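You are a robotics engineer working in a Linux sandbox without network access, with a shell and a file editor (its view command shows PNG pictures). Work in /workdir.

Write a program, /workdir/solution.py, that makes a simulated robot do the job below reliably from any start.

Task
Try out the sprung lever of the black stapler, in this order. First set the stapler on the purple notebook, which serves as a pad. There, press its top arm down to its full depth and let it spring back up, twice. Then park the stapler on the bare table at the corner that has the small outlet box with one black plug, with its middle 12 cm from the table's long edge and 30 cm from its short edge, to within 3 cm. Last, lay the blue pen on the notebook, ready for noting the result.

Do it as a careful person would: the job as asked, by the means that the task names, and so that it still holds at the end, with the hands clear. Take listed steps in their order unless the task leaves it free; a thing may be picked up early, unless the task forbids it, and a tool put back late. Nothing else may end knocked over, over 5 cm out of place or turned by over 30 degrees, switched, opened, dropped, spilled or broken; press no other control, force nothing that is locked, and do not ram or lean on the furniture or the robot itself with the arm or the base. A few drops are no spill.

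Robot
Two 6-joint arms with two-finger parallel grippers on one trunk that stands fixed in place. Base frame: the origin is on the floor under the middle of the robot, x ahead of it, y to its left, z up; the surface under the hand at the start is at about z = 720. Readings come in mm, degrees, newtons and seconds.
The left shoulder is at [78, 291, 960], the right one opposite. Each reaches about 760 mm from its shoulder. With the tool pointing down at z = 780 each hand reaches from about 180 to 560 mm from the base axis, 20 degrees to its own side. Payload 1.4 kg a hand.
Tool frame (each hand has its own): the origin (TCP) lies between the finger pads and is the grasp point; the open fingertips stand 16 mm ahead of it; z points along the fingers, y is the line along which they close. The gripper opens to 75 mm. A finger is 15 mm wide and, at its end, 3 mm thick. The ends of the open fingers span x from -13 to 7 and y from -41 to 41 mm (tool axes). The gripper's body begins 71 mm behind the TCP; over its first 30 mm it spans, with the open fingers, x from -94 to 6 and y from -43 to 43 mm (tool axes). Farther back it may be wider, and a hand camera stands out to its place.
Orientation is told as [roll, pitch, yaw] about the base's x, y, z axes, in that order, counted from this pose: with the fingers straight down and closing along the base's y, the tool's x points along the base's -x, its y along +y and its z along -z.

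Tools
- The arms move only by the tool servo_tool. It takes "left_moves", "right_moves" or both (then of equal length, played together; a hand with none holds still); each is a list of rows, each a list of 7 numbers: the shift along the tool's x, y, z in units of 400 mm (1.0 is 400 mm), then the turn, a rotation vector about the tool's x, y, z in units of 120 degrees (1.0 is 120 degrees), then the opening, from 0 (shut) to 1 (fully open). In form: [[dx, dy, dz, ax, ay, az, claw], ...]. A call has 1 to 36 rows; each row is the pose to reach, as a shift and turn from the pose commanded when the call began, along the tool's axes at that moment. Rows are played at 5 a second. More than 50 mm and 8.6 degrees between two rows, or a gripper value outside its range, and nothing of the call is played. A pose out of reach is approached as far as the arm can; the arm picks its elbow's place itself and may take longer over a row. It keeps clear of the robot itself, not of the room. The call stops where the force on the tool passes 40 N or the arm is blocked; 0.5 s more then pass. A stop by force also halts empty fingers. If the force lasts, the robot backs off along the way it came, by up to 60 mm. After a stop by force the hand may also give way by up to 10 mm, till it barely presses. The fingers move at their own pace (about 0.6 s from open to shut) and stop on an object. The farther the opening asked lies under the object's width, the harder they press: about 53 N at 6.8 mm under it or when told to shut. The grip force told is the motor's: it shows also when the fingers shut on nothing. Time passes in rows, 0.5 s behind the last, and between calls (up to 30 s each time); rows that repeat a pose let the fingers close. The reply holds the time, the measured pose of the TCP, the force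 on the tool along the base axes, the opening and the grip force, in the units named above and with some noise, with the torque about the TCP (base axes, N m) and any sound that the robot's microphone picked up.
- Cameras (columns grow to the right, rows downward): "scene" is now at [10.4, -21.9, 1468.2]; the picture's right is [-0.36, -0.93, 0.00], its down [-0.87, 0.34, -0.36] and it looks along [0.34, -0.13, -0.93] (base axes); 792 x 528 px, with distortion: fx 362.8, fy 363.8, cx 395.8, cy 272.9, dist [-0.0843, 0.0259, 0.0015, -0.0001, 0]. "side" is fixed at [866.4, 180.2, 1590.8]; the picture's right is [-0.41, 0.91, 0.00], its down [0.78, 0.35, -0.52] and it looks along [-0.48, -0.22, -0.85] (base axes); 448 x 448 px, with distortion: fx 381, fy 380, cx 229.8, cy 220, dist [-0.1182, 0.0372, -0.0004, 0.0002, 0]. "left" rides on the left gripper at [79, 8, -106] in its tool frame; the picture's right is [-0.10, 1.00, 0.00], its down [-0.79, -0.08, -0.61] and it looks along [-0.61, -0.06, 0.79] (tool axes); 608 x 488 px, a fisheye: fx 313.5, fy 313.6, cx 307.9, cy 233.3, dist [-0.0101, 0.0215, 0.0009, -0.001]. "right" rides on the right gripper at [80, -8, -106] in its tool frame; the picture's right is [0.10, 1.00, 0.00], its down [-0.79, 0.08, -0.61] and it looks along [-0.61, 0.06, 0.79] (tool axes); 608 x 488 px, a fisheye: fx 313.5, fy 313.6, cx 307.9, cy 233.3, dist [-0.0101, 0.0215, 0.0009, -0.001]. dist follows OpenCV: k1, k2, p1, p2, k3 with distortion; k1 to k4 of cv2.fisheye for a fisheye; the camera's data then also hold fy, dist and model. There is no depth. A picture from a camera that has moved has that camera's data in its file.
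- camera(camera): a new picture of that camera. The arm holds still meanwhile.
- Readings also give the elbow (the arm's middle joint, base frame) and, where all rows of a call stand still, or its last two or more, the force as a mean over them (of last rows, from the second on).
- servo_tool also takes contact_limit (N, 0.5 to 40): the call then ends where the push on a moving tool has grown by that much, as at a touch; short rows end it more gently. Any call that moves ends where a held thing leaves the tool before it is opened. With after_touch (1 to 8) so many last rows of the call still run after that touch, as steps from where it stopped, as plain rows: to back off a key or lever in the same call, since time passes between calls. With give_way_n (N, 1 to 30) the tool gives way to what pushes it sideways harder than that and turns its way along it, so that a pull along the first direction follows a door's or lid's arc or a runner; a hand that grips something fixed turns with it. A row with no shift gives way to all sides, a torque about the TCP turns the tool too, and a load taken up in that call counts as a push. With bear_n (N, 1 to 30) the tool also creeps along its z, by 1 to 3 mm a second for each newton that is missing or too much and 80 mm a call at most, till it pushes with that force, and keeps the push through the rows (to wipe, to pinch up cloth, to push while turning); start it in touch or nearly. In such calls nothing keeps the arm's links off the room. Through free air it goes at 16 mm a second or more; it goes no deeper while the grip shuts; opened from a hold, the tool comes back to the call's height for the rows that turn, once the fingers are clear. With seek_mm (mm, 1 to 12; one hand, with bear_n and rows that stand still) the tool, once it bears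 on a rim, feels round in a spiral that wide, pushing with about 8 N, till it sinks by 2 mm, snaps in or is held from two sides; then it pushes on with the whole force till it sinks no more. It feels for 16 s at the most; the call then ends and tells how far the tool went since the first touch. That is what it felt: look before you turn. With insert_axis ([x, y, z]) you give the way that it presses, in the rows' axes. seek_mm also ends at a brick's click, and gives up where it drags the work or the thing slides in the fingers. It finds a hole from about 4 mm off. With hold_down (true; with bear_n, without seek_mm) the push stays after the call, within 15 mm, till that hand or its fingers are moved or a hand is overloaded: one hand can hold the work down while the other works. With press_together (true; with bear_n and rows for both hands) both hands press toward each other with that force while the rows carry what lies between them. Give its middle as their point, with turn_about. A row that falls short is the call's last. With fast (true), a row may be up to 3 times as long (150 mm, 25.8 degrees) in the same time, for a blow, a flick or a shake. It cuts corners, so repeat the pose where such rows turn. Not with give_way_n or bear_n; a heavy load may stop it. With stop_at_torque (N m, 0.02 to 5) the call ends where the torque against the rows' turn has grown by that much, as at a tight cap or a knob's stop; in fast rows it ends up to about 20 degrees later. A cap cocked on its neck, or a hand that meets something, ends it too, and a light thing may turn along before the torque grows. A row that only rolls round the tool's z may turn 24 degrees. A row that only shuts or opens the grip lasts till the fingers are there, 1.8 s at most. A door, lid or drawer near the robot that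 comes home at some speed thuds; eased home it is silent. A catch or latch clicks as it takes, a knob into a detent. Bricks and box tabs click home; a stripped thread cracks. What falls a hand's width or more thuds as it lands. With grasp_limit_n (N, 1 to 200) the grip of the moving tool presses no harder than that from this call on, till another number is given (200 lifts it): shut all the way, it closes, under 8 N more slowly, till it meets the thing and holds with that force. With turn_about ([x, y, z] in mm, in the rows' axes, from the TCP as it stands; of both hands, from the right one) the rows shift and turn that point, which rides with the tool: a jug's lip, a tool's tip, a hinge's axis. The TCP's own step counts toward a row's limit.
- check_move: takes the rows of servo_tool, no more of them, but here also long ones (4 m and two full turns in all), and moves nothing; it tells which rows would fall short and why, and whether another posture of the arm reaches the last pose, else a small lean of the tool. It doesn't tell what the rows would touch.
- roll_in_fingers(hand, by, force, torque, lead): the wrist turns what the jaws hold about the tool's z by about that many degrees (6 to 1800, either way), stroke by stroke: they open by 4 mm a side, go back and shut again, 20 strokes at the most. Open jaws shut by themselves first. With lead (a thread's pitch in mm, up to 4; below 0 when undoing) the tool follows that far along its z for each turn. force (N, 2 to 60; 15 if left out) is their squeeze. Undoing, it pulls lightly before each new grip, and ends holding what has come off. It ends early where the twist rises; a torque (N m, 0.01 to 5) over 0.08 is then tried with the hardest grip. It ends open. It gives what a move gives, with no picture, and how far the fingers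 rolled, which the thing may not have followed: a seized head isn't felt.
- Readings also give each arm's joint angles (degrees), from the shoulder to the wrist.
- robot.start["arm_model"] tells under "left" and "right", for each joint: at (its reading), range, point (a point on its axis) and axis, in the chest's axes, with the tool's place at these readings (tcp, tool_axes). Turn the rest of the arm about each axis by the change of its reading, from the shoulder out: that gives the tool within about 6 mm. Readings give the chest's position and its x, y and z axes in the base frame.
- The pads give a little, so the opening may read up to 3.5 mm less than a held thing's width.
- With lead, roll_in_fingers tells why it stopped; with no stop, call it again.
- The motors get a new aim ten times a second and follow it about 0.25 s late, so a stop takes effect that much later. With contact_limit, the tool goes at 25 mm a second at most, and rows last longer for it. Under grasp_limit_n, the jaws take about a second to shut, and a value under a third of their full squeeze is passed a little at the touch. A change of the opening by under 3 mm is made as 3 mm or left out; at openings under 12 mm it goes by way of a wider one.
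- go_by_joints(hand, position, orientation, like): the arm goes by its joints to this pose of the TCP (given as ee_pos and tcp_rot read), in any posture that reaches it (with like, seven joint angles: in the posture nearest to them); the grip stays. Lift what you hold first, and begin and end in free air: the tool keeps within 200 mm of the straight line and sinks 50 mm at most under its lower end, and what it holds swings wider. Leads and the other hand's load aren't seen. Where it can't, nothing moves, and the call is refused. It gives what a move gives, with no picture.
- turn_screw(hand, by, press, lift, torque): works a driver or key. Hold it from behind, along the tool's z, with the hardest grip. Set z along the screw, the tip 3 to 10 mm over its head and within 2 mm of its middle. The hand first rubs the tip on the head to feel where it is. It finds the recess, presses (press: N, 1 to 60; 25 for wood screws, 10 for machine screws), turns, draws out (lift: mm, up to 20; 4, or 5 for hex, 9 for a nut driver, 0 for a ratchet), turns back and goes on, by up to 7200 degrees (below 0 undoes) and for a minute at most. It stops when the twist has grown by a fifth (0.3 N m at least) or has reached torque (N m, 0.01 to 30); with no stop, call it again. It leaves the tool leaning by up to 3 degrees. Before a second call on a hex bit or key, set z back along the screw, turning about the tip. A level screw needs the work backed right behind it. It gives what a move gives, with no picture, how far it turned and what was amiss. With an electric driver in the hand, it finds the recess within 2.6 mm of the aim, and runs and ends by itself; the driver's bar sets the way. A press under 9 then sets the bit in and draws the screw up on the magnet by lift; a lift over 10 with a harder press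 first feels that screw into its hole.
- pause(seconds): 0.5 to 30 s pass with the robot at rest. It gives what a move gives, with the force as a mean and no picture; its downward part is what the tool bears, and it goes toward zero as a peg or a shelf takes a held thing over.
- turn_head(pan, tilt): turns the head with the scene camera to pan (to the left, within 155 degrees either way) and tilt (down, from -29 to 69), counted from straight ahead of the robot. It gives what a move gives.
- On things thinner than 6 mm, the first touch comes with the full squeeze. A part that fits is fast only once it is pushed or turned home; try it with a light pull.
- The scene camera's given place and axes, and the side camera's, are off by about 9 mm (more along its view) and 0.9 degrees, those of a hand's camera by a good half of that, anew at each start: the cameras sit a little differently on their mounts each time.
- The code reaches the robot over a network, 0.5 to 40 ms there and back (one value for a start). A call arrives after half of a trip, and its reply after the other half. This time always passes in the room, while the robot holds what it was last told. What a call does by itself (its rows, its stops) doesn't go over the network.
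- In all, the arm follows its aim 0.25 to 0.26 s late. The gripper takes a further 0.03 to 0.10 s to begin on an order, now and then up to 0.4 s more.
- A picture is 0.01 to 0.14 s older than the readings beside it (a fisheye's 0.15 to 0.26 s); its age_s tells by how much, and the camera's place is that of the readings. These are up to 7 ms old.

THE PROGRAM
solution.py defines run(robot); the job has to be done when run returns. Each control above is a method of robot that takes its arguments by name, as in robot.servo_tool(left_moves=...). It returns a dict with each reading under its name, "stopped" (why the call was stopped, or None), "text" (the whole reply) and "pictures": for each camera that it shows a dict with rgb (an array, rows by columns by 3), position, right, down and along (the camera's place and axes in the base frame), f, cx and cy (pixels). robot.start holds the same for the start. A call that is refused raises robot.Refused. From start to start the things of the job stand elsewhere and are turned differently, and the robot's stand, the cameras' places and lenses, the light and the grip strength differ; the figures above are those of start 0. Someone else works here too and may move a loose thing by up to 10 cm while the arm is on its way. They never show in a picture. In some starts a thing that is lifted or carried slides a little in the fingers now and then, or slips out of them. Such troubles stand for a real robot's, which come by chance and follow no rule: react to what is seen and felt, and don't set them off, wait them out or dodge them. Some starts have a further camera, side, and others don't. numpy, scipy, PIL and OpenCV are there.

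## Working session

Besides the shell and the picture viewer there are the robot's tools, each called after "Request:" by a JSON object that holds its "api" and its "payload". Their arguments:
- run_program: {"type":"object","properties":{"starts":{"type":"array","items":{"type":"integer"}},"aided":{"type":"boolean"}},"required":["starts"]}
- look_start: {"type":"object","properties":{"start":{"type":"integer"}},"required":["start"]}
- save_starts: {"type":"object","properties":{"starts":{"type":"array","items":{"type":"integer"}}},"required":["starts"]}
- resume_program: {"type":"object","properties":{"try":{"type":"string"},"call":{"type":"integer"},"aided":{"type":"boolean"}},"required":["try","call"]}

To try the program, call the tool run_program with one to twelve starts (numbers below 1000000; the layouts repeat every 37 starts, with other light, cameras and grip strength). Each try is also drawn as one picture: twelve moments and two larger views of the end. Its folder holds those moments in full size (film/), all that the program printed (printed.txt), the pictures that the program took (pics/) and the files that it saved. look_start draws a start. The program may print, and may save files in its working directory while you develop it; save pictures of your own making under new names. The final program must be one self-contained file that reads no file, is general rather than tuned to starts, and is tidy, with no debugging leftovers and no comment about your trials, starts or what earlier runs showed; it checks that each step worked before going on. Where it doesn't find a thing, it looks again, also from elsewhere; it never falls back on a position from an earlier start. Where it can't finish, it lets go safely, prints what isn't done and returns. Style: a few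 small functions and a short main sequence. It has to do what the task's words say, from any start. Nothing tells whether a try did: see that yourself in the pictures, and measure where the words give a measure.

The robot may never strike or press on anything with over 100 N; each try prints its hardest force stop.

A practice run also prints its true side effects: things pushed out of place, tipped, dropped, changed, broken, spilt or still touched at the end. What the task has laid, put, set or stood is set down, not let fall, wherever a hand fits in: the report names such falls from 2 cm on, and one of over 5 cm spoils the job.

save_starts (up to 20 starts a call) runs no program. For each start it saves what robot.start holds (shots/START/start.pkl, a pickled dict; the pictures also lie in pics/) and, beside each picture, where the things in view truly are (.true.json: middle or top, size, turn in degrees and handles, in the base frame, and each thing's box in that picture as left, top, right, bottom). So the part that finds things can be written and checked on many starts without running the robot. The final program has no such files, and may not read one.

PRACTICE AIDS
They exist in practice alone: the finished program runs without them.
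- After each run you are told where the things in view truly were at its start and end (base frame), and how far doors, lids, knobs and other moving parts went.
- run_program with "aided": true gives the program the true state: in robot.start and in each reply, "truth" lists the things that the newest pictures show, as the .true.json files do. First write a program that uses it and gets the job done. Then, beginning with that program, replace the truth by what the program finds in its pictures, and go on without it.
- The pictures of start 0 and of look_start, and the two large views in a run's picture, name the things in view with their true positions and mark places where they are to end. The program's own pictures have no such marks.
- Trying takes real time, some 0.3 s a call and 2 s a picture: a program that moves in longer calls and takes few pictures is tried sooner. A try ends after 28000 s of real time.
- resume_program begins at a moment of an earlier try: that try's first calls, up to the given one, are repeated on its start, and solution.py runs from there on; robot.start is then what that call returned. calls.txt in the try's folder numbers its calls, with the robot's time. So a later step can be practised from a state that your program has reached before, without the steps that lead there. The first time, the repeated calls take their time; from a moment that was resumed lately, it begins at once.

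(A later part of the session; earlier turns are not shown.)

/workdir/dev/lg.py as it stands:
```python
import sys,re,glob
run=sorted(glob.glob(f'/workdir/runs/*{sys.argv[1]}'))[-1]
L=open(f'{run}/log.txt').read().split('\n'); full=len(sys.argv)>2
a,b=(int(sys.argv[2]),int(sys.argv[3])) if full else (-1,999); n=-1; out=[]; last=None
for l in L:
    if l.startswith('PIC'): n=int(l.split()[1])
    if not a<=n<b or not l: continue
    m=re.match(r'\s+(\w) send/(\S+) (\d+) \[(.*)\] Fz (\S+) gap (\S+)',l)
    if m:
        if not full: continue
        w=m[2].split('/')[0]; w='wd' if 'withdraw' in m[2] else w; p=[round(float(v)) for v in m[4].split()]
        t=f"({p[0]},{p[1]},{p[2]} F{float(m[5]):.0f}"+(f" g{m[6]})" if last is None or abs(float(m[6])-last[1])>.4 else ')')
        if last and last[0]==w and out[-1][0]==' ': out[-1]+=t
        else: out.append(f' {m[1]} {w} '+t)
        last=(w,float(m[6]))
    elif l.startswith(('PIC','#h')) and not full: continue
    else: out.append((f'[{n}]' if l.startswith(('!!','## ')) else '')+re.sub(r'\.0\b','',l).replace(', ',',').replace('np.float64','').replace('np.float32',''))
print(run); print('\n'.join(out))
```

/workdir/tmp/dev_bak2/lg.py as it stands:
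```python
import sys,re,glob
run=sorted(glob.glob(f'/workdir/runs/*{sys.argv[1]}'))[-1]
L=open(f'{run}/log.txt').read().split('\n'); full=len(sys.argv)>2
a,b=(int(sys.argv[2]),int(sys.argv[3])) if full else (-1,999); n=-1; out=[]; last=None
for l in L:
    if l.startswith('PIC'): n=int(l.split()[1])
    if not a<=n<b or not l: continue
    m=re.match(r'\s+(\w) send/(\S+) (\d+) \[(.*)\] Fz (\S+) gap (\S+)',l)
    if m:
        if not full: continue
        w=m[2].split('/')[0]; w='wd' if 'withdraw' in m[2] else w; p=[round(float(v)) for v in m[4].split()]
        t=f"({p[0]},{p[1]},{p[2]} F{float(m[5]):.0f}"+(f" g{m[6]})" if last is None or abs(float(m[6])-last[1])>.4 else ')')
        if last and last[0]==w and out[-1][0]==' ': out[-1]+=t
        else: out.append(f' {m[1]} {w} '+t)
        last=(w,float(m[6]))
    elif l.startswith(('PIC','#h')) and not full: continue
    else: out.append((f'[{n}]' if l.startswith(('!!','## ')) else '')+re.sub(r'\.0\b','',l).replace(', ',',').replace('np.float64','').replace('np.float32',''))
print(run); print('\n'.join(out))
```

```bash
cd /workdir/dev; cat p2_plan.py p4_task.py
```

```text
# ---------------------------------------------------------------- planning

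GRIP_HEIGHT = {"stapler": 30, "pen": 17}     # of the TCP over what the thing lies on
HOVER = {"stapler": 58, "pen": 27}           # over the grip, for the last look
LIFTS = np.array([32, 43, 60, 86, 110])      # of a carried thing over the table
PLATE = (Place(np.array([37.0, 0, 790]), 0.0), (274, 850, 150))      # the robot's own, under its shoulders
TABLE_TOP = (Place(np.array([0.0, 0, TABLE - 100]), 0.0), (4000, 4000, 100))


class Grip(NamedTuple):
    """How a hand meets a thing: its turn from the thing's heading, its lean, where along it and how far back."""
    turn: float
    pitch: float
    roll: float
    along: float
    back: float

    def squared(self):
        """The grip once the shutting fingers have turned the thing into line."""
        return self._replace(turn=180 * np.round(self.turn / 180), roll=0.0)


class Plan(NamedTuple):
    arm: Arm
    grip: Grip
    end: Place
    p: np.ndarray
    R: np.ndarray


def opening_for(name, grip):
    square, widening = {"stapler": (59, 0.45), "pen": (38, 0.77)}[name]
    return np.minimum(square + widening * np.abs(wrap(grip.turn, 180)), FULL_OPENING)


def hand_pose(place, grip, height):
    """TCP place and tool axes for a grip (or for arrays of grips or of places)."""
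    p = place.at + np.asarray(grip.along)[..., None] * heading(place.yaw) + height * UP
    p = p - np.asarray(grip.back)[..., None] * heading(place.yaw + grip.turn)
    R = attitude(place.yaw + grip.turn, grip.pitch, grip.roll)
    return np.broadcast_to(p, R.shape[:-1]), R


def lookout(p, R):
    """The pose from which the hand's camera sees the whole of a thing that is to be gripped at p."""
    back = np.cross(UP, R[..., 1])
    return p + 70 * UP + 55 * back / np.linalg.norm(back, axis=-1, keepdims=True), R


def hand_balls(opening):
    """Balls (x, y, z, radius in tool axes) that cover the camera, wrist, body and fingers."""
    balls = [(80, 0, -110, 19), (40, 0, -110, 10), (-44, 0, -130, 35), (-44, 0, -175, 40), (-44, 0, -240, 45)]
    for s in (-1, 1):
        y = opening / 2
        balls += [(-5, 32 * s, -85, 15), (-82, 32 * s, -85, 15), (-6, (y + 16) * s, -52, 13),
                  (-55, (y + 12) * s, -55, 14), (-8, (y + 7) * s, -22, 9), (-3, (y + 2) * s, 6, 5)]
    return np.array(balls, float)


def clearance(points, radii, boxes):
    """Least distance from each row of balls to the boxes."""
    gaps = [np.full(points.shape[:-2], 500.0)]
    for place, size in boxes:
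        outside = np.abs(in_frame(place, points) - [0, 0, size[2] / 2]) - np.array(size) / 2
        gaps.append((np.linalg.norm(np.maximum(outside, 0), axis=-1) - radii).min(-1))
    return np.min(gaps, 0)


def strain(arm, p, R, boxes, opening):
    """Cost of poses, as the head would see them: high near a joint's end or an obstacle, infinite beyond."""
    q, ok = arm.inverse(p + arm.bias, R)
    slack = np.minimum(q - arm.limits[:, 0], arm.limits[:, 1] - q)
    balls = hand_balls(opening)
    points = p[:, None] + balls[:, :3] @ np.swapaxes(R, 1, 2)
    room = clearance(points, balls[:, 3], [PLATE, *boxes])
    above = clearance(points[:, :5], balls[:5, 3], [TABLE_TOP])
    cost = np.exp(-slack / 12) @ [6, 6, 18, 6, 6, 6] + 8 * np.exp(-room / 10) + 4 * np.exp(-above / 12)
    return np.where(ok & (slack.min(1) > 6) & (room > 0) & (above > 0), cost, np.inf)


def approach_cost(arm, name, place, grips, boxes):
    """Cost of looking at a thing and coming down on it; higher for attitudes that were tried in vain."""
    p, R = hand_pose(place, grips, GRIP_HEIGHT[name])
    cost = strain(arm, p, R, boxes, np.median(opening_for(name, grips)))
    for above in (p + HOVER[name] * UP, lookout(p, R)[0]):
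        left = np.isfinite(cost)
        if left.any():
            cost[left] += strain(arm, above[left], R[left], boxes, FULL_OPENING) / 3
    return cost + sum(2.5 * np.exp(-np.linalg.norm(turn_between(R, tried), axis=1) / 0.25) for tried in arm.tried)


def grip_choices(name):
    """Grips worth trying on a thing, and how much worse each is than the ideal one."""
    if name == "stapler":
        skews, rolls, alongs = (0, -10, 10, -20, 20), (0, -8, 8), (-30, -18, -5, 8)
    else:
        skews, rolls = (0, -12, 12, -24, 24, -36, 36, -46, 46, -54, 54), (0, -7, 7)
        alongs = (-52, -36, -18, 0, 18, 36, 52)
    grips = np.array(list(product((0, 180), skews, (3, 10, 18, 25, 31, 36, 41, 45, 49), rolls, alongs)), float)
    both_fingers_meet = np.abs(grips[:, 4]) + np.abs(grips[:, 1]) / 2 < SIZE[name][0] / 2 - 6
    side, skew, pitch, roll, along = grips[both_fingers_meet].T
    cost = (skew / 22) ** 2 + (roll / 7) ** 2 + ((pitch - 22) / 16) ** 2 + (along / 24) ** 2
    if name == "stapler":
        cost += np.abs(skew) / 4 + np.abs(roll) / 2 + side / 360
    tips_ahead = 8 * np.sin(np.radians(pitch)) * (name == "pen")
    return Grip(side + skew, pitch, roll, along, tips_ahead), cost


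def turned_into_line(place, grip):
    """Where a thing lies once the fingers have shut on it."""
    yaw = place.yaw + wrap(grip.turn, 180)
    return Place(place.at + np.asarray(grip.along)[..., None] * (heading(place.yaw) - heading(yaw)), yaw)


def route(arm, name, start, end, grip, boxes):
    """The hand's poses that carry a thing straight, and as low as lets it pass everything; or None."""
    start = turned_into_line(start, grip)
    turn = wrap(end.yaw - start.yaw)
    share = np.linspace(0, 1, int(max(apart(start.at, end.at) / 35, abs(turn) / 15)) + 3)
    ground = (start.at + share[:, None] * (end.at - start.at)) * [1, 1, 0] + TABLE * UP
    yaws = start.yaw + share ** 2 * (3 - 2 * share) * turn
    levelling = grip.squared()._replace(roll=grip.roll * (1 - share))
    padded = [(place, np.add(size, (24, 24, 8))) for place, size in boxes]

    def passing(lifts):
        way = Place(ground + np.multiply.outer(lifts, UP), yaws)
        poses = hand_pose(way, levelling, GRIP_HEIGHT[name])
        free = clearance(outline(name, way), 0, padded) > 20
        return poses, free & np.isfinite(strain(arm, *poses, padded, SIZE[name][1]))

    least = LIFTS[np.argmax([passing(lift)[1] for lift in LIFTS], 0)]
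    poses, free = passing(maximum_filter1d(least, 3))
    return poses if free.all() else None


def plan_transfer(arms, name, start, spots, spot_cost, boxes):
    """The easiest hand, grip and spot with which to take a thing from `start` to one of `spots`, or None."""
    grips, grip_cost = grip_choices(name)
    room = clearance(outline(name, start), 0, boxes)
    grip_cost[clearance(outline(name, turned_into_line(start, grips)), 0, boxes) < min(room - 1, 5)] = np.inf
    options = []
    for arm in arms if len(spot_cost) else []:
        cost, tried = grip_cost + approach_cost(arm, name, start, grips, boxes), set()
        for i in np.argsort(cost)[:min(300, np.isfinite(cost).sum())]:
            grip = Grip(*(field[i] for field in grips))
            if grip.squared() not in tried:
                tried.add(grip.squared())
                poses = hand_pose(spots, grip.squared(), GRIP_HEIGHT[name])
                total = cost[i] + spot_cost + np.abs(wrap(spots.yaw - start.yaw)) / 90 + strain(arm, *poses, boxes, 50)
                options += [(total[k], arm, grip, k) for k in np.argsort(total)[:3] if np.isfinite(total[k])]
    for _, arm, grip, k in sorted(options, key=lambda option: option[0])[:60]:
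        end = Place(spots.at[k], spots.yaw[k])
        poses = route(arm, name, start, end, grip, boxes)
        if poses:
            return Plan(arm, grip, end, *poses)
    return None


def spots_round(middle, offsets):
    """Places at every heading, at `middle` and at these distances from it; and those distances."""
    shifts = np.array([d * heading(a) for d in offsets for a in np.arange(0, 360, 45 if d else 360)])
    yaws = np.arange(-180.0, 180, 12)
    shifts = np.repeat(shifts, len(yaws), 0)
    return Place(middle + shifts, np.resize(yaws, len(shifts))), np.linalg.norm(shifts, axis=1)


def usable_spots(name, spots, cost, corner):
    """The spots of finite cost, counting against them how near they come to the table's edges."""
    cost = cost + 3 * np.exp(-corner.distances(outline(name, spots)).min((1, 2)) / 15)
    usable = np.isfinite(cost)
    return Place(spots.at[usable], spots.yaw[usable]), cost[usable]


def spots_on_notebook(name, notebook, corner):
    spots, off = spots_round(notebook.at + SIZE["notebook"][2] * UP, (0, 20))
    margin = margin_on(notebook, outline(name, spots)).min(1)
    return usable_spots(name, spots, np.where(margin > -8, off / 20 + 3 * np.exp(-margin / 12), np.inf), corner)


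def spots_on_table(name, middle, offsets, corner, boxes):
    """Spots clear of the other things, on the strip along the long edge that the parking spot lies in."""
    spots, off = spots_round(middle, offsets)
    points = outline(name, spots)
    room, distances = clearance(points, 0, boxes), corner.distances(points)
    on_strip = (distances.min((1, 2)) > 15) & (distances[..., 1].max(1) < 2 * PARK_FROM_LONG_EDGE - 15)
    cost = 2.5 * off / max(offsets) + np.abs(heading(spots.yaw) @ corner.inward) + 6 * np.exp(-room / 25)
    return usable_spots(name, spots, np.where(on_strip & (room > 22), cost, np.inf), corner)


def plan_by_stop(arms, name, start, spots, corner, boxes):
    """The easiest plan to a stop on the table from which one of the spots can be reached, or None."""
    stops, cost = spots_on_table(name, corner.parking(), (0, 45, 90, 135, 180), corner, boxes)
    for _ in range(10):
        plan = plan_transfer(arms, name, start, stops, cost, boxes)
        if not plan or plan_transfer(arms, name, plan.end, *spots, boxes):
            return plan
        cost += 12 * np.exp(-apart(stops.at, plan.end.at) / 60 - np.abs(wrap(stops.yaw - plan.end.yaw)) / 40)
    return None


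# ---------------------------------------------------------------- handling

GAP = {"stapler": (30, 40), "pen": (7, 13)}     # between the fingers when they hold the thing
SAFE_SLIDE = 20                                 # any farther, and the stapler hangs by its upper edge
BIAS_RANGE = 400                                # an arm errs alike in places that lie this close together
PRESS_AHEAD, PRESS_TRAVEL = 38, 15              # the spot to press, from the stapler's middle, and its way down
PRESS_FORCE = 17


def home_in(eyes, arm, name, place, grip):
    """Bring the open hand close over the thing until its camera agrees. Returns the thing's place."""
    for _ in range(4):
        arm.move(*hand_pose(place, grip, GRIP_HEIGHT[name] + HOVER[name]))
        place, before = eyes.next_look(arm, name, place), place
        if abs(in_frame(before, place.at)[1]) < 5 and abs(place.yaw - before.yaw) < 3:
            return place
    raise Trouble(f"the {name} does not stay in place")


def shut_on_stapler(eyes, arm, place, p, R):
    """Come down beside the stapler, not on it, and shut the fingers."""
    if arm.sink(p, R, force=7, give=14, step=7):
        if arm.p[2] > p[2] + 15:
            raise Trouble("the fingers came down on something")
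        arm.glide(arm.p + 18 * UP, arm.R, pace=10)
    eyes.next_look(arm, "stapler", place, least_contrast=0.2)
    arm.fingers(0)


def shut_on_pen(eyes, arm, place, p, R):
    """Feel for the table, gather the pen between the fingers, feel for the table again and shut them."""
    arm.sink(p - 14 * UP, R, force=5, give=10)
    eyes.next_look(arm, "pen", place, least_contrast=0.2)
    arm.fingers(20)
    arm.sink(np.r_[arm.p[:2], p[2] - 14], arm.R, force=5, give=4)
    arm.fingers(0)


def pick_up(eyes, arm, name, grip):
    """Grip the thing. Returns where it then lies."""
    place = eyes.expected(arm, name)
    arm.reach(*lookout(*hand_pose(place, grip, GRIP_HEIGHT[name])))
    seen = eyes.first_look(arm, name)
    place = home_in(eyes, arm, name, Place(seen.at, place.yaw + wrap(seen.yaw - place.yaw, 180)), grip)
    p, R = hand_pose(place, grip, GRIP_HEIGHT[name])
    arm.opening = float(opening_for(name, grip))
    arm.move(p + (HOVER[name] - 2) * UP, R)
    (shut_on_pen if name == "pen" else shut_on_stapler)(eyes, arm, place, p, R)
    if not GAP[name][0] < arm.gap < GAP[name][1]:
        arm.let_go()
        raise Trouble(f"the fingers did not close on the {name}")
    arm.holding = True
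    return turned_into_line(place, grip)


class Load:
    """A thing in a hand. The stapler may slide down in the fingers; the hand's camera tells how far."""

    def __init__(self, eyes, arm, name, place):
        self.eyes, self.arm, self.name = eyes, arm, name
        self.at, self.axis = (place.at - arm.p) @ arm.R, heading(place.yaw) @ arm.R
        self.first, self.slide = None, np.zeros(3)
        self.check()

    def check(self):
        if self.name == "stapler":
            p, R = self.arm.p, self.arm.R
            guess = Place(p + R @ self.at, np.degrees(np.arctan2(R[1] @ self.axis, R[0] @ self.axis)))
            match = fit(self.eyes.hand_view(self.arm), self.name, guess, 8, height_spread=18)
            middle = (match.middle - p) @ R
            self.first = middle if self.first is None else self.first
            if match.contrast > 0.3:
                slide = R @ (middle - self.first)
                self.slide = slide * (slide[2] < -5)

    def carry(self, p, R, rests=()):
        """Take the thing through the hand's poses, making up for its slide; at `rests` it can be set down."""
        for k in range(len(p)):
            height = p[max(k - 1, 0):k + 1, 2].min() - self.slide[2]
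            if self.arm.p[2] < height - 10:
                self.arm.move(np.r_[self.arm.p[:2], height], self.arm.R, within=5, pace=10)
            if k:
                self.arm.glide(p[k] - self.slide, R[k])
            self.check()
            if k in rests and self.slide[2] < -SAFE_SLIDE:
                self.put_down(p[k] - LIFTS[0] * UP, R[k])
                raise Trouble(f"the {self.name} slid in the fingers and was set down to be gripped anew")
        self.arm.move(p[-1] - self.slide, R[-1], within=4)

    def put_down(self, p, R):
        """Lower the thing till it rests, without leaning on it, and let go."""
        self.arm.move(p - self.slide + 16 * UP, R, pace=10)
        self.check()
        self.arm.sink(p - self.slide - 14 * UP, R, force=3.5, give=7, step=2)
        self.arm.let_go()


def transfer(eyes, name, scene, plan):
    """Take a thing to the planned spot; back to where it was if the way is barred or the notebook gone."""
    arm, grip, end, p, R = plan
    load = Load(eyes, arm, name, pick_up(eyes, arm, name, grip))
    taken, planned = (arm.p, arm.R), hand_pose(scene.place(name), grip, GRIP_HEIGHT[name])[0]
    offsets = (arm.p - planned) * np.exp(-apart(p, p[0]) / BIAS_RANGE)[:, None]
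    down = np.r_[p[-1, :2], end.at[2] + GRIP_HEIGHT[name]] + offsets[-1]
    over_bare_table = np.flatnonzero(p[:-3, 2] < TABLE + GRIP_HEIGHT[name] + LIFTS[0] + 1)
    try:
        load.carry(p + offsets, R, over_bare_table)
        if end.at[2] > TABLE:
            down += eyes.notebook_shift(arm, offsets[-1])
    except Trouble:
        if arm.holding:
            gone = np.argmin(apart(p + offsets, arm.p))
            load.carry((p + offsets)[gone::-1], R[gone::-1])
            load.put_down(*taken)
        raise
    load.put_down(down, R[-1])


def move_thing(eyes, name, scene, spots):
    """Take a thing to one of the spots, or else to a stop on the way."""
    start, boxes = scene.place(name), scene.boxes_but(name)
    plan = (plan_transfer(eyes.arms, name, start, *spots, boxes)
            or plan_by_stop(eyes.arms, name, start, spots, scene.corner, boxes))
    if not plan:
        for arm in eyes.arms:       # the head may overrate the distance; a hand's look will tell
            toward = (arm.points[0] - start.at) * [1, 1, 0]
            arm.bias = arm.bias + 12 * toward / np.linalg.norm(toward)
        raise Trouble(f"no way found to move the {name}")
    transfer(eyes, name, scene, plan)


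def plan_press(arms, stapler):
    """The hand and the attitude that get at the top of the stapler best; an arm is stiffest near its shoulder."""
    side, skew, pitch, along = np.array(
        list(product((0, 180), (0, -14, 14, -28, 28), (3, 10, 18, 25, 32, 40), (-18, 0, 18, 36))), float).T
    grips = Grip(side + skew, pitch, 0 * pitch, along, 0 * pitch)
    awkward = ((pitch - 18) / 12) ** 2 + np.abs(skew) / 10 + side / 180 + (along / 25) ** 2
    pressing = hand_pose(stapler, grips._replace(along=PRESS_AHEAD), SIZE["stapler"][2])
    costs = np.array([awkward + (apart(arm.points[0], stapler.at) / 220) ** 2 + strain(arm, *pressing, [], 0)
                      + approach_cost(arm, "stapler", stapler, grips, []) / 2 for arm in arms])
    hand, k = np.unravel_index(costs.argmin(), costs.shape)
    if not np.isfinite(costs[hand, k]):
        raise Trouble("the stapler's arm is out of reach")
    return arms[hand], Grip(*(field[k] for field in grips))


def press_once(arm, stapler, grip):
    """Press the stapler's arm with shut fingertips till it stands firm, then lift off it."""
    p, R = hand_pose(stapler, grip._replace(along=PRESS_AHEAD), SIZE["stapler"][2])
    tip = min((R @ [x, 0, 16] for x in (7, -8)), key=lambda corner: corner[2])
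    top = p - tip
    stop = top - PRESS_TRAVEL * UP
    arm.opening = 0
    arm.move(top + 14 * UP, R, within=2)
    firm = arm.sink(stop - 16 * UP, R, force=PRESS_FORCE, give=70, step=3)
    short = arm.p[2] - stop[2]
    arm.glide(arm.p + 45 * UP, arm.R, pace=8)
    arm.move(top + 18 * UP, R, within=5, pace=8)
    if not firm or short > 12:
        raise Trouble("the press did not end at the stapler's stop")


# ---------------------------------------------------------------- the job

PRESSES = 2
MOST_ROUNDS = 24


def set_stapler_on_notebook(eyes, scene, tally):
    move_thing(eyes, "stapler", scene, spots_on_notebook("stapler", scene.place("notebook"), scene.corner))


def press_stapler_twice(eyes, scene, tally):
    """Do the presses that are still due, finding the stapler anew after each."""
    arm, grip = plan_press(eyes.arms, scene.place("stapler"))
    expected = eyes.expected(arm, "stapler")
    arm.reach(*lookout(*hand_pose(expected, grip, GRIP_HEIGHT["stapler"])))
    stapler = eyes.first_look(arm, "stapler")
    grip = grip._replace(turn=grip.turn + 180 * np.round((expected.yaw - stapler.yaw) / 180))
    stapler = home_in(eyes, arm, "stapler", stapler, grip)
    while tally["presses"] < PRESSES:
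        press_once(arm, stapler, grip)
        tally["presses"] += 1
        arm.opening = FULL_OPENING
        stapler = home_in(eyes, arm, "stapler", stapler, grip)


def move_pen_aside(eyes, scene, tally):
    """Get the pen clear of the parking spot, while the stapler waits on the notebook."""
    if not scene.on_notebook("stapler"):
        set_stapler_on_notebook(eyes, scene, tally)
        scene = eyes.survey()
    tally[move_pen_aside] += 1
    aside = scene.corner.parking() - 170 * scene.corner.along
    move_thing(eyes, "pen", scene, spots_on_table("pen", aside, (0, 20, 40), scene.corner, scene.boxes_but("pen")))


def park_stapler(eyes, scene, tally):
    """Take the stapler to its parking spot, unless the pen lies in the way."""
    corner, boxes = scene.corner, scene.boxes_but("stapler")
    if scene.gap_to_pen(Place(corner.parking(), 0.0), (0, 0, 0)) < (55 if tally["setbacks"] < 3 else 110):
        move_pen_aside(eyes, scene, tally)
    else:
        move_thing(eyes, "stapler", scene, spots_on_table("stapler", corner.parking(), (0, 7), corner, boxes))


def lay_pen_on_notebook(eyes, scene, tally):
    """Lay the pen down. If the stapler hems it in or may hide it, free it instead; the stapler is then parked anew."""
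    hemmed_in = scene.gap_to_pen(scene.place("stapler"), SIZE["stapler"]) < (15 if tally["setbacks"] < 3 else 70)
    hidden = "pen" not in scene.places and not tally[move_pen_aside] and not tally[lay_pen_on_notebook]
    if hemmed_in or hidden:
        move_pen_aside(eyes, scene, tally)
    else:
        move_thing(eyes, "pen", scene, spots_on_notebook("pen", scene.place("notebook"), scene.corner))


STEPS = (set_stapler_on_notebook, press_stapler_twice, park_stapler, lay_pen_on_notebook)


def due_step(scene, tally):
    """The first step that the scene does not show as done, or None."""
    if tally["presses"] < PRESSES:
        return press_stapler_twice if scene.on_notebook("stapler") else set_stapler_on_notebook
    pen_laid = "pen" in scene.places and scene.on_notebook("pen")
    if scene.parking_error() > (22 if pen_laid or tally[park_stapler] > 3 else 15):
        return park_stapler
    return None if pen_laid else lay_pen_on_notebook


def in_words(*steps):
    return "; ".join(step.__name__.replace("_", " ") for step in steps)


def run(robot):
    arms = [Arm(robot, "left"), Arm(robot, "right")]
    eyes, tally, step = Eyes(robot, arms), Counter(), STEPS[0]
    for _ in range(MOST_ROUNDS):
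        try:
            scene = eyes.survey()
            step = due_step(scene, tally)
            if step is None:
                print("Done.")
                return
            step(eyes, scene, tally)
            tally[step] += 1
            tally["setbacks"] = 0
            for arm in arms:
                arm.begin_afresh()
        except (Trouble, robot.Refused) as trouble:
            tally["setbacks"] += 1
            print(f"Trouble with the step '{in_words(step)}': {trouble}")
    for arm in arms * 2:
        with suppress(Trouble, robot.Refused):
            arm.withdraw()
    print("Not done:", in_words(*STEPS[STEPS.index(step):]))
```

```bash
cd /workdir/dev; cat p3_vision.py
```

```text
# ---------------------------------------------------------------- seeing

CELL = 3.0
GRID = np.stack(np.meshgrid(np.arange(0, 1050, CELL), np.arange(-810, 870, CELL), TABLE, indexing="ij"), -1)[:, :, 0]
TABLE_THICKNESS = 20
MOUNT_SPREAD = np.array([0.9, 0.9, 0.9, 7, 7, 10])      # of the head camera's turn and shift, in its own axes
LEAST_CONTRAST = {"notebook": 0.4, "stapler": 0.55, "pen": 0.33}    # from afar; a hand sees more clearly


def loft(*stations):
    """Points of a convex part with rounded upper edges, from (x, half width, bottom, top, radius)."""
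    return np.array([(x, side * (w - inset * r), z) for x, w, low, high, r in stations for side in (-1, 1)
                     for inset, z in ((0, low), (0, high - r), (0.3, high - 0.3 * r), (1, high))], float)


def rod(start, end, radius):
    return np.array([(x, *(radius * heading(a)[:2] + [0, 5])) for x in (start, end) for a in range(0, 360, 30)])


SHAPES = {
    "stapler": {"black": [loft((-75, 11, 0, 4, 2), (-66, 19, 0, 4, 2), (66, 19, 0, 4, 2), (75, 11, 0, 4, 2)),
                          loft((-68, 13, 0, 34, 2), (-42, 13, 0, 34, 2)),
                          loft((-69, 15.5, 31, 42, 9), (-58, 18, 28, 42, 9), (-20, 18, 30, 49, 7),
                               (25, 18, 35, 54, 7), (63, 16, 44, 56, 10), (69, 7, 40, 48, 5))]},
    "notebook": {"purple": [loft((-105, 77, 10, 13, 0), (105, 77, 10, 13, 0))]},
    "pen": {"blue": [rod(-62, 22, 4.5)], "black": [rod(25, 56, 4.5)]},
}


def parts_of(name):
    return sum(SHAPES[name].values(), [])


def hand_parts(arm):
    """The fingers and the body of a gripper, as convex parts."""
    finger = np.array([(7, 0, 16), (-8, 0, 16), (7, 4, 16), (-8, 4, 16),
                       (7, 0, -60), (-70, 0, -60), (7, 28, -50), (-70, 28, -50)], float) + [0, arm.gap / 2, 0]
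    body = np.array(list(product((-94, 6), (-45, 45), (-65, -101))), float)
    return [arm.p + part @ arm.R.T for part in (finger, finger * [1, -1, 1], body)]


def silhouette(parts, shape):
    mask = np.zeros(shape, np.uint8)
    for pixels in parts:
        cv2.fillConvexPoly(mask, cv2.convexHull((16 * pixels).astype(np.int32)), 1, shift=4)
    return mask


def grown(mask, by):
    return cv2.dilate(mask, cv2.getStructuringElement(cv2.MORPH_ELLIPSE, (2 * by + 1,) * 2))


def colour_matches(rgb):
    """How well each pixel matches each colour of the job, from -1 to 1, whatever the light."""
    rgb = cv2.GaussianBlur(rgb.astype(np.float32), (0, 0), 0.7) + 8
    tint, light = np.log(rgb[..., ::2] / rgb[..., 1:2]), rgb.max(-1)
    grey = (np.abs(tint).max(-1) < 0.2) & (light > 25) & (light < 0.7 * np.median(light))
    red, blue = np.moveaxis(tint - (np.median(tint[grey], 0) if grey.any() else 0), -1, 0)
    wood, chroma = np.minimum(red - 0.22, 0.05 - blue) / 0.06, np.hypot(red, blue)
    light /= np.median(light[wood > 1] if (wood > 1).any() else light)
    black = np.maximum((0.7 - light - chroma) / 0.15, -chroma / 0.17)
    purple = np.maximum(np.minimum(blue - 0.17, red + 0.05) / 0.12, np.minimum(black, 0))
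    match = dict(wood=wood, black=black, purple=purple, blue=(blue - 2.5 * red - 0.15) / 0.25,
                 white=np.minimum(light - 0.85, 0.2 - chroma) / 0.1)
    return {colour: np.clip(m, -1, 1).astype(np.float32) for colour, m in match.items()}


def camera_axes(picture):
    return np.array([picture["right"], picture["down"], picture["along"]])


class View:
    """A picture: where points fall in it, and which colours they have."""

    def __init__(self, picture):
        self.picture, self.match, self.tcp = picture, colour_matches(picture["rgb"]), None

    def pixels(self, points):
        c = self.picture
        x, y, z = np.moveaxis((points - c["position"]) @ camera_axes(c).T, -1, 0)
        k = c["dist"]
        if c["model"] == "fisheye":
            r = np.hypot(x, y) + 1e-9
            angle = np.arctan2(r, z)
            scale = angle * np.polyval([*k[::-1], 1], angle ** 2) / r
            u, v = x * scale, y * scale
        else:
            x, y = x / np.maximum(z, 1), y / np.maximum(z, 1)
            r2 = np.minimum(x * x + y * y, 3)
            scale = np.polyval([k[4], k[1], k[0], 1], r2)
            u = x * scale + 2 * k[2] * x * y + k[3] * (r2 + 2 * x * x)
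            v = y * scale + 2 * k[3] * x * y + k[2] * (r2 + 2 * y * y)
        return np.clip(np.stack([c["cx"] + c["f"] * u, c["cy"] + c["fy"] * v], -1), -2000, 3000)

    def ignore(self, parts, margin):
        """Take no evidence from where these convex parts are."""
        hidden = grown(silhouette([self.pixels(part) for part in parts], self.match["wood"].shape), margin)
        for match in self.match.values():
            match[hidden > 0] = 0

    def sample(self, colour, pixels):
        return cv2.remap(self.match[colour], pixels.astype(np.float32), None, cv2.INTER_LINEAR)

    def from_above(self, colour, height=0):
        """A colour's match over the cells of GRID, as if all stood this high over the table."""
        return self.sample(colour, self.pixels(GRID + height * UP))


def remounted(picture, error):
    """A picture with its camera turned and shifted on its mount."""
    axes = camera_axes(picture)
    right, down, along = Rotation.from_rotvec(error[:3], degrees=True).as_matrix().T @ axes
    return dict(picture, position=picture["position"] + error[3:] @ axes, right=right, down=down, along=along)


def shared_marks(first, second):
    """Marks on the table, as they lie according to one view and according to another."""
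    images, mask = [], grown(np.uint8(first.from_above("wood") > 0), 5)
    for view in (first, second):
        grey, pixels = cv2.cvtColor(view.picture["rgb"], cv2.COLOR_RGB2GRAY), np.float32(view.pixels(GRID))
        images.append(cv2.remap(grey, pixels, None, cv2.INTER_LINEAR))
        mask &= 1 - grown(1 - cv2.remap(np.ones_like(grey), pixels, None, cv2.INTER_NEAREST), 10)
    marks = cv2.goodFeaturesToTrack(images[0], 300, 0.01, 6, mask=mask)
    if marks is None:
        raise Trouble("the head does not see the table")
    again, found, _ = cv2.calcOpticalFlowPyrLK(*images, marks, None, winSize=(15, 15), maxLevel=3)
    return [GRID[0, 0] + CELL * cells[found > 0] @ np.eye(3)[[1, 0]] for cells in (marks, again)]


def mount_error(first, others):
    """How the head's camera must sit on its mount for views in several directions to agree about the table."""
    pairs = [(other, *shared_marks(first, other)) for other in others]

    def really(view, points, error):
        given, true = view.picture, remounted(view.picture, error)
        rays = (points - given["position"]) @ camera_axes(given).T @ camera_axes(true)
        return true["position"] + rays * (TABLE - true["position"][2]) / rays[:, 2:]

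    def misfit(error):
        height = remounted(first.picture, error)["position"][2] - TABLE
        gaps = [really(first, here, error) - really(other, there, error) for other, here, there in pairs]
        return np.r_[np.concatenate(gaps)[:, :2].ravel() * 750 / height, error / MOUNT_SPREAD]

    rough = least_squares(misfit, np.zeros(6), loss="soft_l1", x_scale=MOUNT_SPREAD).x
    return least_squares(misfit, rough, loss="cauchy", x_scale=MOUNT_SPREAD).x


def maximise(score, spread, rounds=18, count=100):
    """Search round zero for the arguments with the best score, by drawing ever closer samples."""
    random = np.random.default_rng(0)
    mean, cov = np.zeros(len(spread)), np.diag(np.square(spread))
    for k in range(rounds):
        trials = random.multivariate_normal(mean, cov, count if k else 6 * count)
        steps = trials[np.argsort(-score(trials))[:count // 8]] - mean
        mean, cov = mean + steps.mean(0), 0.35 * cov + 0.65 * np.cov(steps.T) + 0.3 * np.outer(*[steps.mean(0)] * 2)
    return mean


class Match(NamedTuple):
    """A fitted place; `score` ranks fits to the same patch, `contrast` (up to 1) tells how clear it is."""
    place: Place
    middle: np.ndarray
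    score: float
    contrast: float


def fit(view, name, guess, spread, height_spread=10):
    """The place near `guess` at which the thing's shape covers its colours best.

    A hand's camera may be tipped about the TCP, and be a little higher or lower, than it is read;
    the match's `middle` is where the thing appears with all that in it.
    """
    corners = view.pixels(placed(guess, np.concatenate(parts_of(name))))
    size = np.ptp(corners, axis=0).max() + 1
    step, origin = size / 130, corners.min(0) - 0.7 * size
    window = origin + step * np.stack(np.meshgrid(*map(np.arange, np.ptp(corners, axis=0) / step + 182)), -1)
    maps = [view.sample(colour, window) for colour in SHAPES[name]]
    spread = np.array([spread, spread, min(spread / 3, 6), *([] if view.tcp is None else [3, 3, height_spread])])

    def posed(part, trials):
        points = placed(Place(guess.at + np.c_[trials[:, :2], 0 * trials[:, 0]], guess.yaw + trials[:, 2]), part)
        if view.tcp is None:
            return points
        tip = Rotation.from_euler("xy", trials[:, 3:5], degrees=True).as_matrix()
        return view.tcp + (points - view.tcp + trials[:, 5, None, None] * UP) @ tip

    def masks(trials):
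        drawn = [zip(*((view.pixels(posed(part, trials)) - origin) / step for part in parts))
                 for parts in SHAPES[name].values()]
        return ([silhouette(parts, window.shape[:2]) for parts in trial] for trial in zip(*drawn))

    def covered(layers):
        return sum(cv2.countNonZero(mask) * cv2.mean(match, mask)[0] for mask, match in zip(layers, maps))

    def score(trials):
        return np.fromiter(map(covered, masks(trials)), float) - 0.004 * area * np.square(trials / spread).sum(1)

    area = np.sum(next(masks(0 * spread[None]))) + 1
    best = maximise(score, spread)
    layers = next(masks(best[None]))
    rims = [grown(mask, 9) - grown(mask, 3) for mask in layers]
    contrast = covered(layers) / (np.sum(layers) + 1) - covered(rims) / (np.sum(rims) + 1)
    return Match(Place(guess.at + [*best[:2], 0], guess.yaw + best[2]),
                 posed(SIZE[name][2] / 2 * UP[None], best[None])[0, 0], score(best[None])[0] * step ** 2, contrast / 2)


def fit_either_way(view, name, guess, spread):
    """As fit, for a thing that may also point the other way."""
    first = fit(view, name, guess, spread)
    if name == "notebook":
        return first
    return max(first, fit(view, name, Place(guess.at, guess.yaw + 180), spread), key=lambda match: match.score)


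def likely_places(view, name, region, level, count):
    """Places in a region of GRID where the thing's main colour forms a patch of about its shape."""
    colour, parts = next(iter(SHAPES[name].items()))
    points, yaws = np.concatenate(parts), np.arange(0, 180, 10.0)
    above, responses = view.from_above(colour, level - TABLE + points[:, 2].mean()), []
    for yaw in yaws:
        from_top = placed(Place(-points.mean(0)[0] * heading(yaw), yaw), points)
        shape = silhouette([from_top[:, 1::-1] / CELL + 60], (121, 121))
        blur = 2 + int(points[:, 2].max() / 2 / CELL)
        rim = grown(shape, blur + 4) - grown(shape, blur)
        responses.append(cv2.filter2D(above, -1, shape / shape.sum() - rim / rim.sum()))
    best, turn = np.where(region, np.max(responses, 0), -2), np.argmax(responses, 0)
    for _ in range(count):
        cell = np.unravel_index(best.argmax(), best.shape)
        yield Place(np.r_[GRID[cell][:2], level], yaws[turn[cell]])
        best[apart(GRID, GRID[cell]) < 70] = -2


def locate(view, name, corner, notebook):
    """Where a thing lies, on the table near the robot or on the notebook, or None."""
    matches, region = [], corner.holds(GRID) & (apart(GRID, 0) < 950)
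    for guess in likely_places(view, name, region, TABLE, 1 if name == "notebook" else 3):
        if notebook and margin_on(notebook, guess.at) > 0:
            guess = Place(guess.at + SIZE["notebook"][2] * UP, guess.yaw)
        matches.append(fit_either_way(view, name, guess, 18))
    best = max(matches, key=lambda match: match.contrast * corner.holds(match.place.at))
    least = LEAST_CONTRAST[name] + 0.1 * (view.tcp is not None)
    return best.place if best.contrast > least and corner.holds(best.place.at) else None


def wood_rims(view):
    """Rims of the large patches of wood, each with which of its points border on nothing that could hide more."""
    wood = cv2.morphologyEx((view.from_above("wood") > 0).astype(np.uint8), cv2.MORPH_OPEN, np.ones((3, 3), np.uint8))
    rims = sorted(cv2.findContours(wood, cv2.RETR_EXTERNAL, cv2.CHAIN_APPROX_NONE)[0], key=cv2.contourArea)[-4:]
    hidden = np.pad(view.from_above("black") >= 0, 1, constant_values=True)
    free = cv2.blur(hidden.astype(np.float32), (9, 9), borderType=cv2.BORDER_REPLICATE)[1:-1, 1:-1] < 0.15
    for column, row in (rim[:, 0].T for rim in rims if cv2.contourArea(rim) > (100 / CELL) ** 2):
        yield GRID[row, column], free[row, column]


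def straight_edges(rim, free):
    """For each half degree of inward direction, the length and offset of a patch's outer edge."""
    edges = []
    for inward in heading(np.arange(0, 360, 0.5)):
        depth = rim @ inward
        offsets = depth.min() + np.arange(0, 45, 1.5)
        near = (np.abs(depth[:, None] - offsets) < 3.5) & free[:, None]
        on_line = near[:, np.argmax(near.sum(0) - (depth[:, None] < offsets - 6).sum(0))]
        edges.append((CELL * on_line.sum(), depth[on_line].mean() - CELL / 2) if on_line.any() else (0, 0))
    return np.array(edges).T


def has_outlet_box(view, corner):
    """Whether a light box with a black plug on it stands by the corner's short edge."""
    plug = grown(np.pad(np.ones((1, 1), np.uint8), 20), 5)
    around = grown(plug, 9) - grown(plug, 4)
    response = np.minimum(cv2.filter2D(view.from_above("black", 55), -1, plug / plug.sum()),
                          cv2.filter2D(view.from_above("white", 55).clip(0), -1, 2 * around / around.sum()))
    near_corner = (np.abs(corner.distances(GRID) - [100, 250]) < [100, 250]).all(-1)
    return response[near_corner].max(initial=0) > 0.4


def find_corner(view):
    """The table's corner with the outlet box, or None. The long edge is the one that the robot stands at."""
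    found, eye = [], view.picture["position"]
    for rim in wood_rims(view):
        length, offset = straight_edges(*rim)
        pair = (np.argmax(length * np.roll(length, -180)) + np.array([0, 180])) % len(length)
        pair = pair[np.argsort(offset[pair])]
        directions = heading(pair / 2)
        side_face = np.maximum(0, offset[pair] - directions @ eye) * TABLE_THICKNESS / (eye[2] - TABLE)
        corner = Corner((offset[pair] + side_face) @ directions + TABLE * UP, *directions)
        if length[pair].min() > 90 and has_outlet_box(view, corner):
            found.append((length[pair].prod(), corner))
    return max(found, key=lambda option: option[0], default=(0, None))[1]


class Scene(NamedTuple):
    """The table's corner and the places of the things that were found."""
    corner: Corner
    places: dict

    def place(self, name):
        if name not in self.places:
            raise Trouble(f"the {name} was not found")
        return self.places[name]

    def boxes_but(self, name):
        return [(place, SIZE[other]) for other, place in self.places.items() if other != name]

    def gap_to_pen(self, place, size):
        """Room between the pen and a box; plenty if the pen was not found."""
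        return clearance(outline("pen", self.places["pen"]), 0, [(place, size)]) if "pen" in self.places else np.inf

    def on_notebook(self, name):
        place, notebook = self.place(name), self.place("notebook")
        return margin_on(notebook, place.at) > 35 and margin_on(notebook, outline(name, place)).min() > -15

    def parking_error(self):
        return apart(self.place("stapler").at, self.corner.parking())


class Eyes:
    """The cameras, and what they have last shown."""

    def __init__(self, robot, arms):
        self.robot, self.arms, self.head, self.mount = robot, arms, None, np.zeros(6)
        self.corner, self.scene, self.doubt = None, None, None

    def view(self, camera):
        picture = self.robot.camera(camera=camera)["pictures"][camera]
        return View(remounted(picture, self.mount) if camera == "scene" else picture)

    def head_view(self, pan=0, tilt=58):
        if self.head != (pan, tilt):
            self.robot.turn_head(pan=pan, tilt=tilt)
            self.head = pan, tilt
        return self.view("scene")

    def hand_view(self, arm):
        view = self.view(arm.name)
        view.tcp = arm.p
        view.ignore(hand_parts(arm), 10)
        return view

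    def all_views(self):
        """The usual view first, then others for as long as they are asked for."""
        yield self.head_view()
        for pan, tilt in ((30, 52), (-30, 58), (0, 69), (65, 52)):
            yield self.head_view(pan, tilt)
        if "side" in self.robot.start["pictures"]:
            yield self.view("side")
        for bearing, arm in product((5, 40), self.arms):
            arm.swing(np.r_[bearing, ASIDE[1:]])
            view = self.hand_view(arm)
            arm.withdraw()
            yield view

    def survey(self):
        """Clear the view and find the corner and the things, looking from elsewhere for what is missing."""
        for arm in self.arms:
            arm.withdraw()
        if not self.mount.any():
            others = [self.head_view(0, 40), self.head_view(30, 58)]
            self.mount = mount_error(self.head_view(), others)
        self.corner = self.corner or next(filter(None, map(find_corner, self.all_views())), None)
        if not self.corner:
            raise Trouble("the table's corner with the outlet box was not found")
        places = {}
        for view in self.all_views():
            for name in SIZE:
                place = places.get(name) or locate(view, name, self.corner, places.get("notebook"))
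                if place:
                    places[name] = place
                if place and name == "stapler":
                    view.ignore([placed(place, part) for part in parts_of(name)], 1)
            if len(places) == len(SIZE):
                break
        if self.doubt:
            (arm, name, miss), self.doubt = self.doubt, None
            if name in places and apart(places[name].at, self.scene.place(name).at) < 10:
                arm.bias = arm.bias + miss
        self.scene = Scene(self.corner, places)
        return self.scene

    def expected(self, arm, name):
        at, yaw = self.scene.place(name)
        return Place(at + arm.bias, yaw)

    def levelled(self, name, match):
        """A hand's match as a place. The height, which one picture shows least surely, counts only in part."""
        level = self.scene.place(name).at[2]
        rise = match.middle[2] - SIZE[name][2] / 2 - level
        return Place(np.r_[match.place.at[:2], level + 0.6 * rise], match.place.yaw)

    def first_look(self, arm, name):
        """Find the thing with a hand's camera. A wide miss waits for the next survey to tell its cause."""
        view, expected = self.hand_view(arm), self.expected(arm, name)
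        match = fit_either_way(view, name, expected, 25)
        if match.contrast < 0.45:
            guess = next(likely_places(view, name, apart(GRID, expected.at) < 110, expected.at[2], 1))
            match = fit_either_way(view, name, guess, 18)
        if match.contrast < 0.45 or abs(wrap(match.place.yaw - expected.yaw, 180)) > 14:
            raise Trouble(f"the hand does not see the {name} where it was")
        miss = match.place.at - expected.at
        if np.linalg.norm(miss) > 35:
            self.doubt = arm, name, miss
            raise Trouble(f"the {name} is not where it was expected")
        arm.bias = arm.bias + miss
        return self.levelled(name, match)

    def next_look(self, arm, name, expected, least_contrast=0.4):
        match = fit(self.hand_view(arm), name, expected, 10)
        if match.contrast < least_contrast or apart(match.place.at, expected.at) > 30:
            raise Trouble(f"the {name} has moved")
        return self.levelled(name, match)

    def notebook_shift(self, arm, offset):
        """How far the hand finds the notebook from its surveyed place plus `offset`, if that is enough to matter."""
        at, yaw = self.scene.place("notebook")
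        expected = Place(at + offset * [1, 1, 0], yaw)
        match = fit(self.hand_view(arm), "notebook", expected, 30)
        miss = apart(match.place.at, expected.at)
        if match.contrast < 0.15 or miss > 70:
            raise Trouble("the notebook is not under the hand")
        return (match.place.at - expected.at) * (miss > 22)
```

```bash
cd /workdir/dev; python3 lg.py 031_start196 | tail -30; ls ../runs/031_start159 ../runs/031_start159/pics | head -60; cat ../runs/031_start159/calls.txt | tail -5
```

```text
# plan pen ('left',[168,49,0,52,6],'(318,-247,733 y108)',86)
# fit pen (756,149,720 y177)->(761,201,720 y174) s-16 c0.00 [-1.1  0.1  1. ]
# fit pen (756,149,720 y-3)->(758,202,720 y-15) s-9 c0.30 [-1.6  1.8  5.6]
# fit pen (795,150,720 y0)->(806,152,720 y-2) s316 c0.54 [-0.3  3.5 -3.1]
# fit pen (795,150,720 y-180)->(787,148,720 y178) s459 c0.81 [-0.1  1.4 -9.5]
# fit pen (787,148,716 y178)->(754,156,716 y-172) s1180 c0.39 [-1.5 16.6  7.8]
[48]!! next_look the pen has moved
# survey notebook(318,-247,720 y172)[0.94] stapler(557,-3,720 y-151)[0.69,0.31] pen(756,149,720 y177)[0.43,0.23] park [551.9  -0.4] bias [31.6 -0.9] [0. 0.] perr 6
[49]## STEP lay_pen_on_notebook presses 2
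# plan pen None
# plan pen None
[49]!! move_thing no way found to move the pen
# survey notebook(318,-247,720 y173)[0.93] stapler(556,-3,720 y28)[0.69,0.31] pen(756,149,720 y177)[0.41,0.24] park [551.9  -0.4] bias [19.8  1.7] [-10.1  -6.5] perr 5
[50]## STEP lay_pen_on_notebook presses 2
# plan pen ('left',[180,49,-7,52,6],'(318,-247,733 y108)',86)
# fit pen (776,150,720 y177)->(757,180,720 y-179) s433 c0.31 [-0.5  2.4 35.9]
# fit pen (776,150,720 y-3)->(777,170,720 y-17) s351 c0.20 [ 1.9  2.3 43.5]
# fit pen (798,153,720 y0)->(805,155,720 y-1) s351 c0.65 [0.4 1.1 3. ]
# fit pen (798,153,720 y-180)->(755,167,720 y164) s436 c0.24 [-4.2  2.3 33.2]
[51]!! first_look the hand does not see the pen where it was
# survey notebook(318,-247,720 y172)[0.94] stapler(556,-3,720 y-152)[0.69,0.31] pen(755,149,720 y177)[0.43,0.23] park [551.9  -0.4] bias [19.8  1.7] [-10.1  -6.5] perr 6
[52]## STEP lay_pen_on_notebook presses 2
# plan pen ('left',[156,49,7,52,6],'(318,-247,733 y108)',86)
# fit pen (775,150,720 y177)->(777,143,720 y177) s737 c0.84 [ 0.6  0.8 -5.5]
# fit pen (775,150,720 y-3)->(808,147,720 y-0) s307 c0.57 [-0.   3.4 -3.8]
# fit pen (777,143,718 y177)->(762,147,718 y175) s1389 c0.68 [-0.3  0.6  6.1]
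# fit pen (762,147,723 y175)->(758,151,723 y176) s935 c0.53 [0.2 2.1 0.2]
# fit notebook (322,-248,720 y172)->(319,-256,720 y173) s21384 c0.79 [ 0.6  1.1 -0.1]
# survey notebook(318,-247,720 y172)[0.91] stapler(556,-3,720 y-152)[0.7,0.32] pen(323,-228,733 y108)[0.72,0.24] park [551.9  -0.4] bias [0. 0.] [0. 0.] perr 6
[57]## STEP None presses 2
../runs/031_start159:
calls.txt
film
film.png
log.txt
pics
printed.txt
solution.py
v000.pkl
v001.pkl
v002.pkl
v003.pkl
v004.pkl
v005.pkl
v006.pkl
v007.pkl
v008.pkl
v009.pkl
v010.pkl
v011.pkl
v012.pkl
v013.pkl
v014.pkl
v015.pkl
v016.pkl
v017.pkl
v018.pkl
v019.pkl
v020.pkl
v021.pkl
v022.pkl
v023.pkl
v024.pkl
v025.pkl
v026.pkl
v027.pkl
v028.pkl
v029.pkl
v030.pkl
v031.pkl
v032.pkl
v033.pkl
v034.pkl
v035.pkl
v036.pkl
v037.pkl
v038.pkl
v039.pkl
v040.pkl
v041.pkl
v042.pkl
v043.pkl
v044.pkl
v045.pkl
v046.pkl
v047.pkl
v048.pkl
v049.pkl
v050.pkl
v051.pkl
241 325.3 s servo_tool
242 327.4 s servo_tool
243 329.6 s servo_tool
244 335.5 s servo_tool
245 335.6 s camera
```

```bash
cd /workdir/runs/031_start159; ls pics | tail -20; cat ../../dev/debug.py
```

```text
186_right.json
186_right.png
192_right.json
192_right.png
204_scene.json
204_scene.png
207_left.json
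207_left.png
211_scene.json
211_scene.png
214_left.json
214_left.png
217_left.json
217_left.png
235_left.json
235_left.png
264_left.json
264_left.png
281_scene.json
281_scene.png


# ---- development logging (not part of the final program)
import pickle, sys, time
np.set_printoptions(precision=1,suppress=True,linewidth=160)
LOG=open('log.txt','w'); NPIC=[0]; KNOWN={}; STATE={}
def log(*a): print(*a,file=LOG,flush=True)
def note(r):
    t=r.get('truth')
    for x in ((t['things'] if isinstance(t,dict) else t) or []) if t else []: KNOWN[x['name']]=x
def fmt(p): return 'None' if p is None else f"({p.at[0]:.0f},{p.at[1]:.0f},{p.at[2]:.0f} y{wrap(p.yaw):.0f})"
def _view(s,camera):
    r=s.robot.camera(camera=camera); note(r); who=[sys._getframe(k).f_code.co_name for k in (2,3)]
    arm={a.name:a for a in s.arms}.get(camera)
    if camera=='scene': r['pictures'][camera]=remounted(r['pictures'][camera],s.mount)
    d=dict(kind=who[0],who=who,cam=r['pictures'][camera],camera=camera,known={k:v for k,v in KNOWN.items() if k in ('stapler','stapler arm','pen','notebook')})
    if arm: d.update(p=arm.p,R=arm.R,gap=arm.gap,arm=arm.name,holding=arm.holding,**{k:(tuple(v) if k=='expected' else v) for k,v in sys._getframe(2).f_locals.items() if k in('name','expected')})
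    pickle.dump(d,open(f'v{NPIC[0]:03d}.pkl','wb'))
    log('PIC',NPIC[0],camera,*who,*[(KNOWN[n]['centre'],KNOWN[n]['yaw'],KNOWN[n]['tilt']) for n in ('stapler','notebook','pen') if n in KNOWN]); NPIC[0]+=1
    return View(r['pictures'][camera])
Eyes.view=_view
def wrapf(owner,name,after):
    get=(lambda:globals()[name]) if owner is None else (lambda:getattr(owner,name)); f=get()
    def g(*a,**k):
        try: r=f(*a,**k)
        except Trouble as t:
            if not getattr(t,'logged',0): t.logged=1; log('!!',name,t)
            raise
        after(r,*a); return r
    g.__dict__=f.__dict__
    if owner is None: globals()[name]=g
    else: setattr(owner,name,g)
LAST={'c':{}}
wrapf(None,'maximise',lambda r,*a: LAST.update(fit=r))
wrapf(None,'fit_either_way',lambda r,v,n,*a: LAST['c'].setdefault(n,[]).append(round(float(r.contrast),2)))
_locate=locate
def locate(v,n,*a):
    LAST['c'][n]=[]; return _locate(v,n,*a)
wrapf(None,'fit',lambda r,v,n,g,s: v.tcp is not None and log(f'#{"h" if sys._getframe(2).f_code.co_name=="check" else ""} fit {n} {fmt(g)}->{fmt(r.place)} s{r.score:.0f} c{r.contrast:.2f}',LAST['fit'][3:]))
wrapf(Eyes,'survey',lambda r,e: log('# survey',*[f'{n}{fmt(p)}{[float(v) for v in sorted(LAST["c"][n])[::-1][:2]]}' for n,p in r.places.items()],'park',r.corner.parking()[:2],'bias',*[a.bias[:2] for a in e.arms],f"perr {r.parking_error():.0f}" if 'stapler' in r.places else ''))
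wrapf(Eyes,'notebook_shift',lambda r,*a: r.any() and log('# nbshift',r))
wrapf(None,'mount_error',lambda r,*a: log('# mount',r))
wrapf(Load,'check',lambda r,l: l.slide.any() and log('# slide',l.slide))
for n in ('first_look','next_look'): wrapf(Eyes,n,lambda *a:0)
for n in ('pick_up','press_once','move_thing'): wrapf(None,n,lambda *a:0)
wrapf(None,'plan_transfer',lambda r,*a: log('# plan',a[1],r and (r.arm.name,[int(x) for x in r.grip],fmt(r.end),int(r.p[:,2].max()-720-GRIP_HEIGHT[a[1]]))))
wrapf(None,'plan_press',lambda r,*a: log('# press',r[0].name,[int(x) for x in r[1]]))
wrapf(None,'due_step',lambda r,s,t: log('## STEP',r and r.__name__,'presses',t['presses']))
_send=Arm.send
def send(s,rows):
    who=[]; f=sys._getframe(1)
    while f and len(who)<4:
        if f.f_code.co_name not in('play','glide','g','send'): who.append(f.f_code.co_name)
        f=f.f_back
    try: _send(s,rows)
    except Trouble as t: t.logged=1; log('!! send',t); raise
    finally: log(' ',s.name[0],'send/'+'/'.join(who),len(rows),s.p,'Fz',s.push,'gap',s.gap)
Arm.send=send
```

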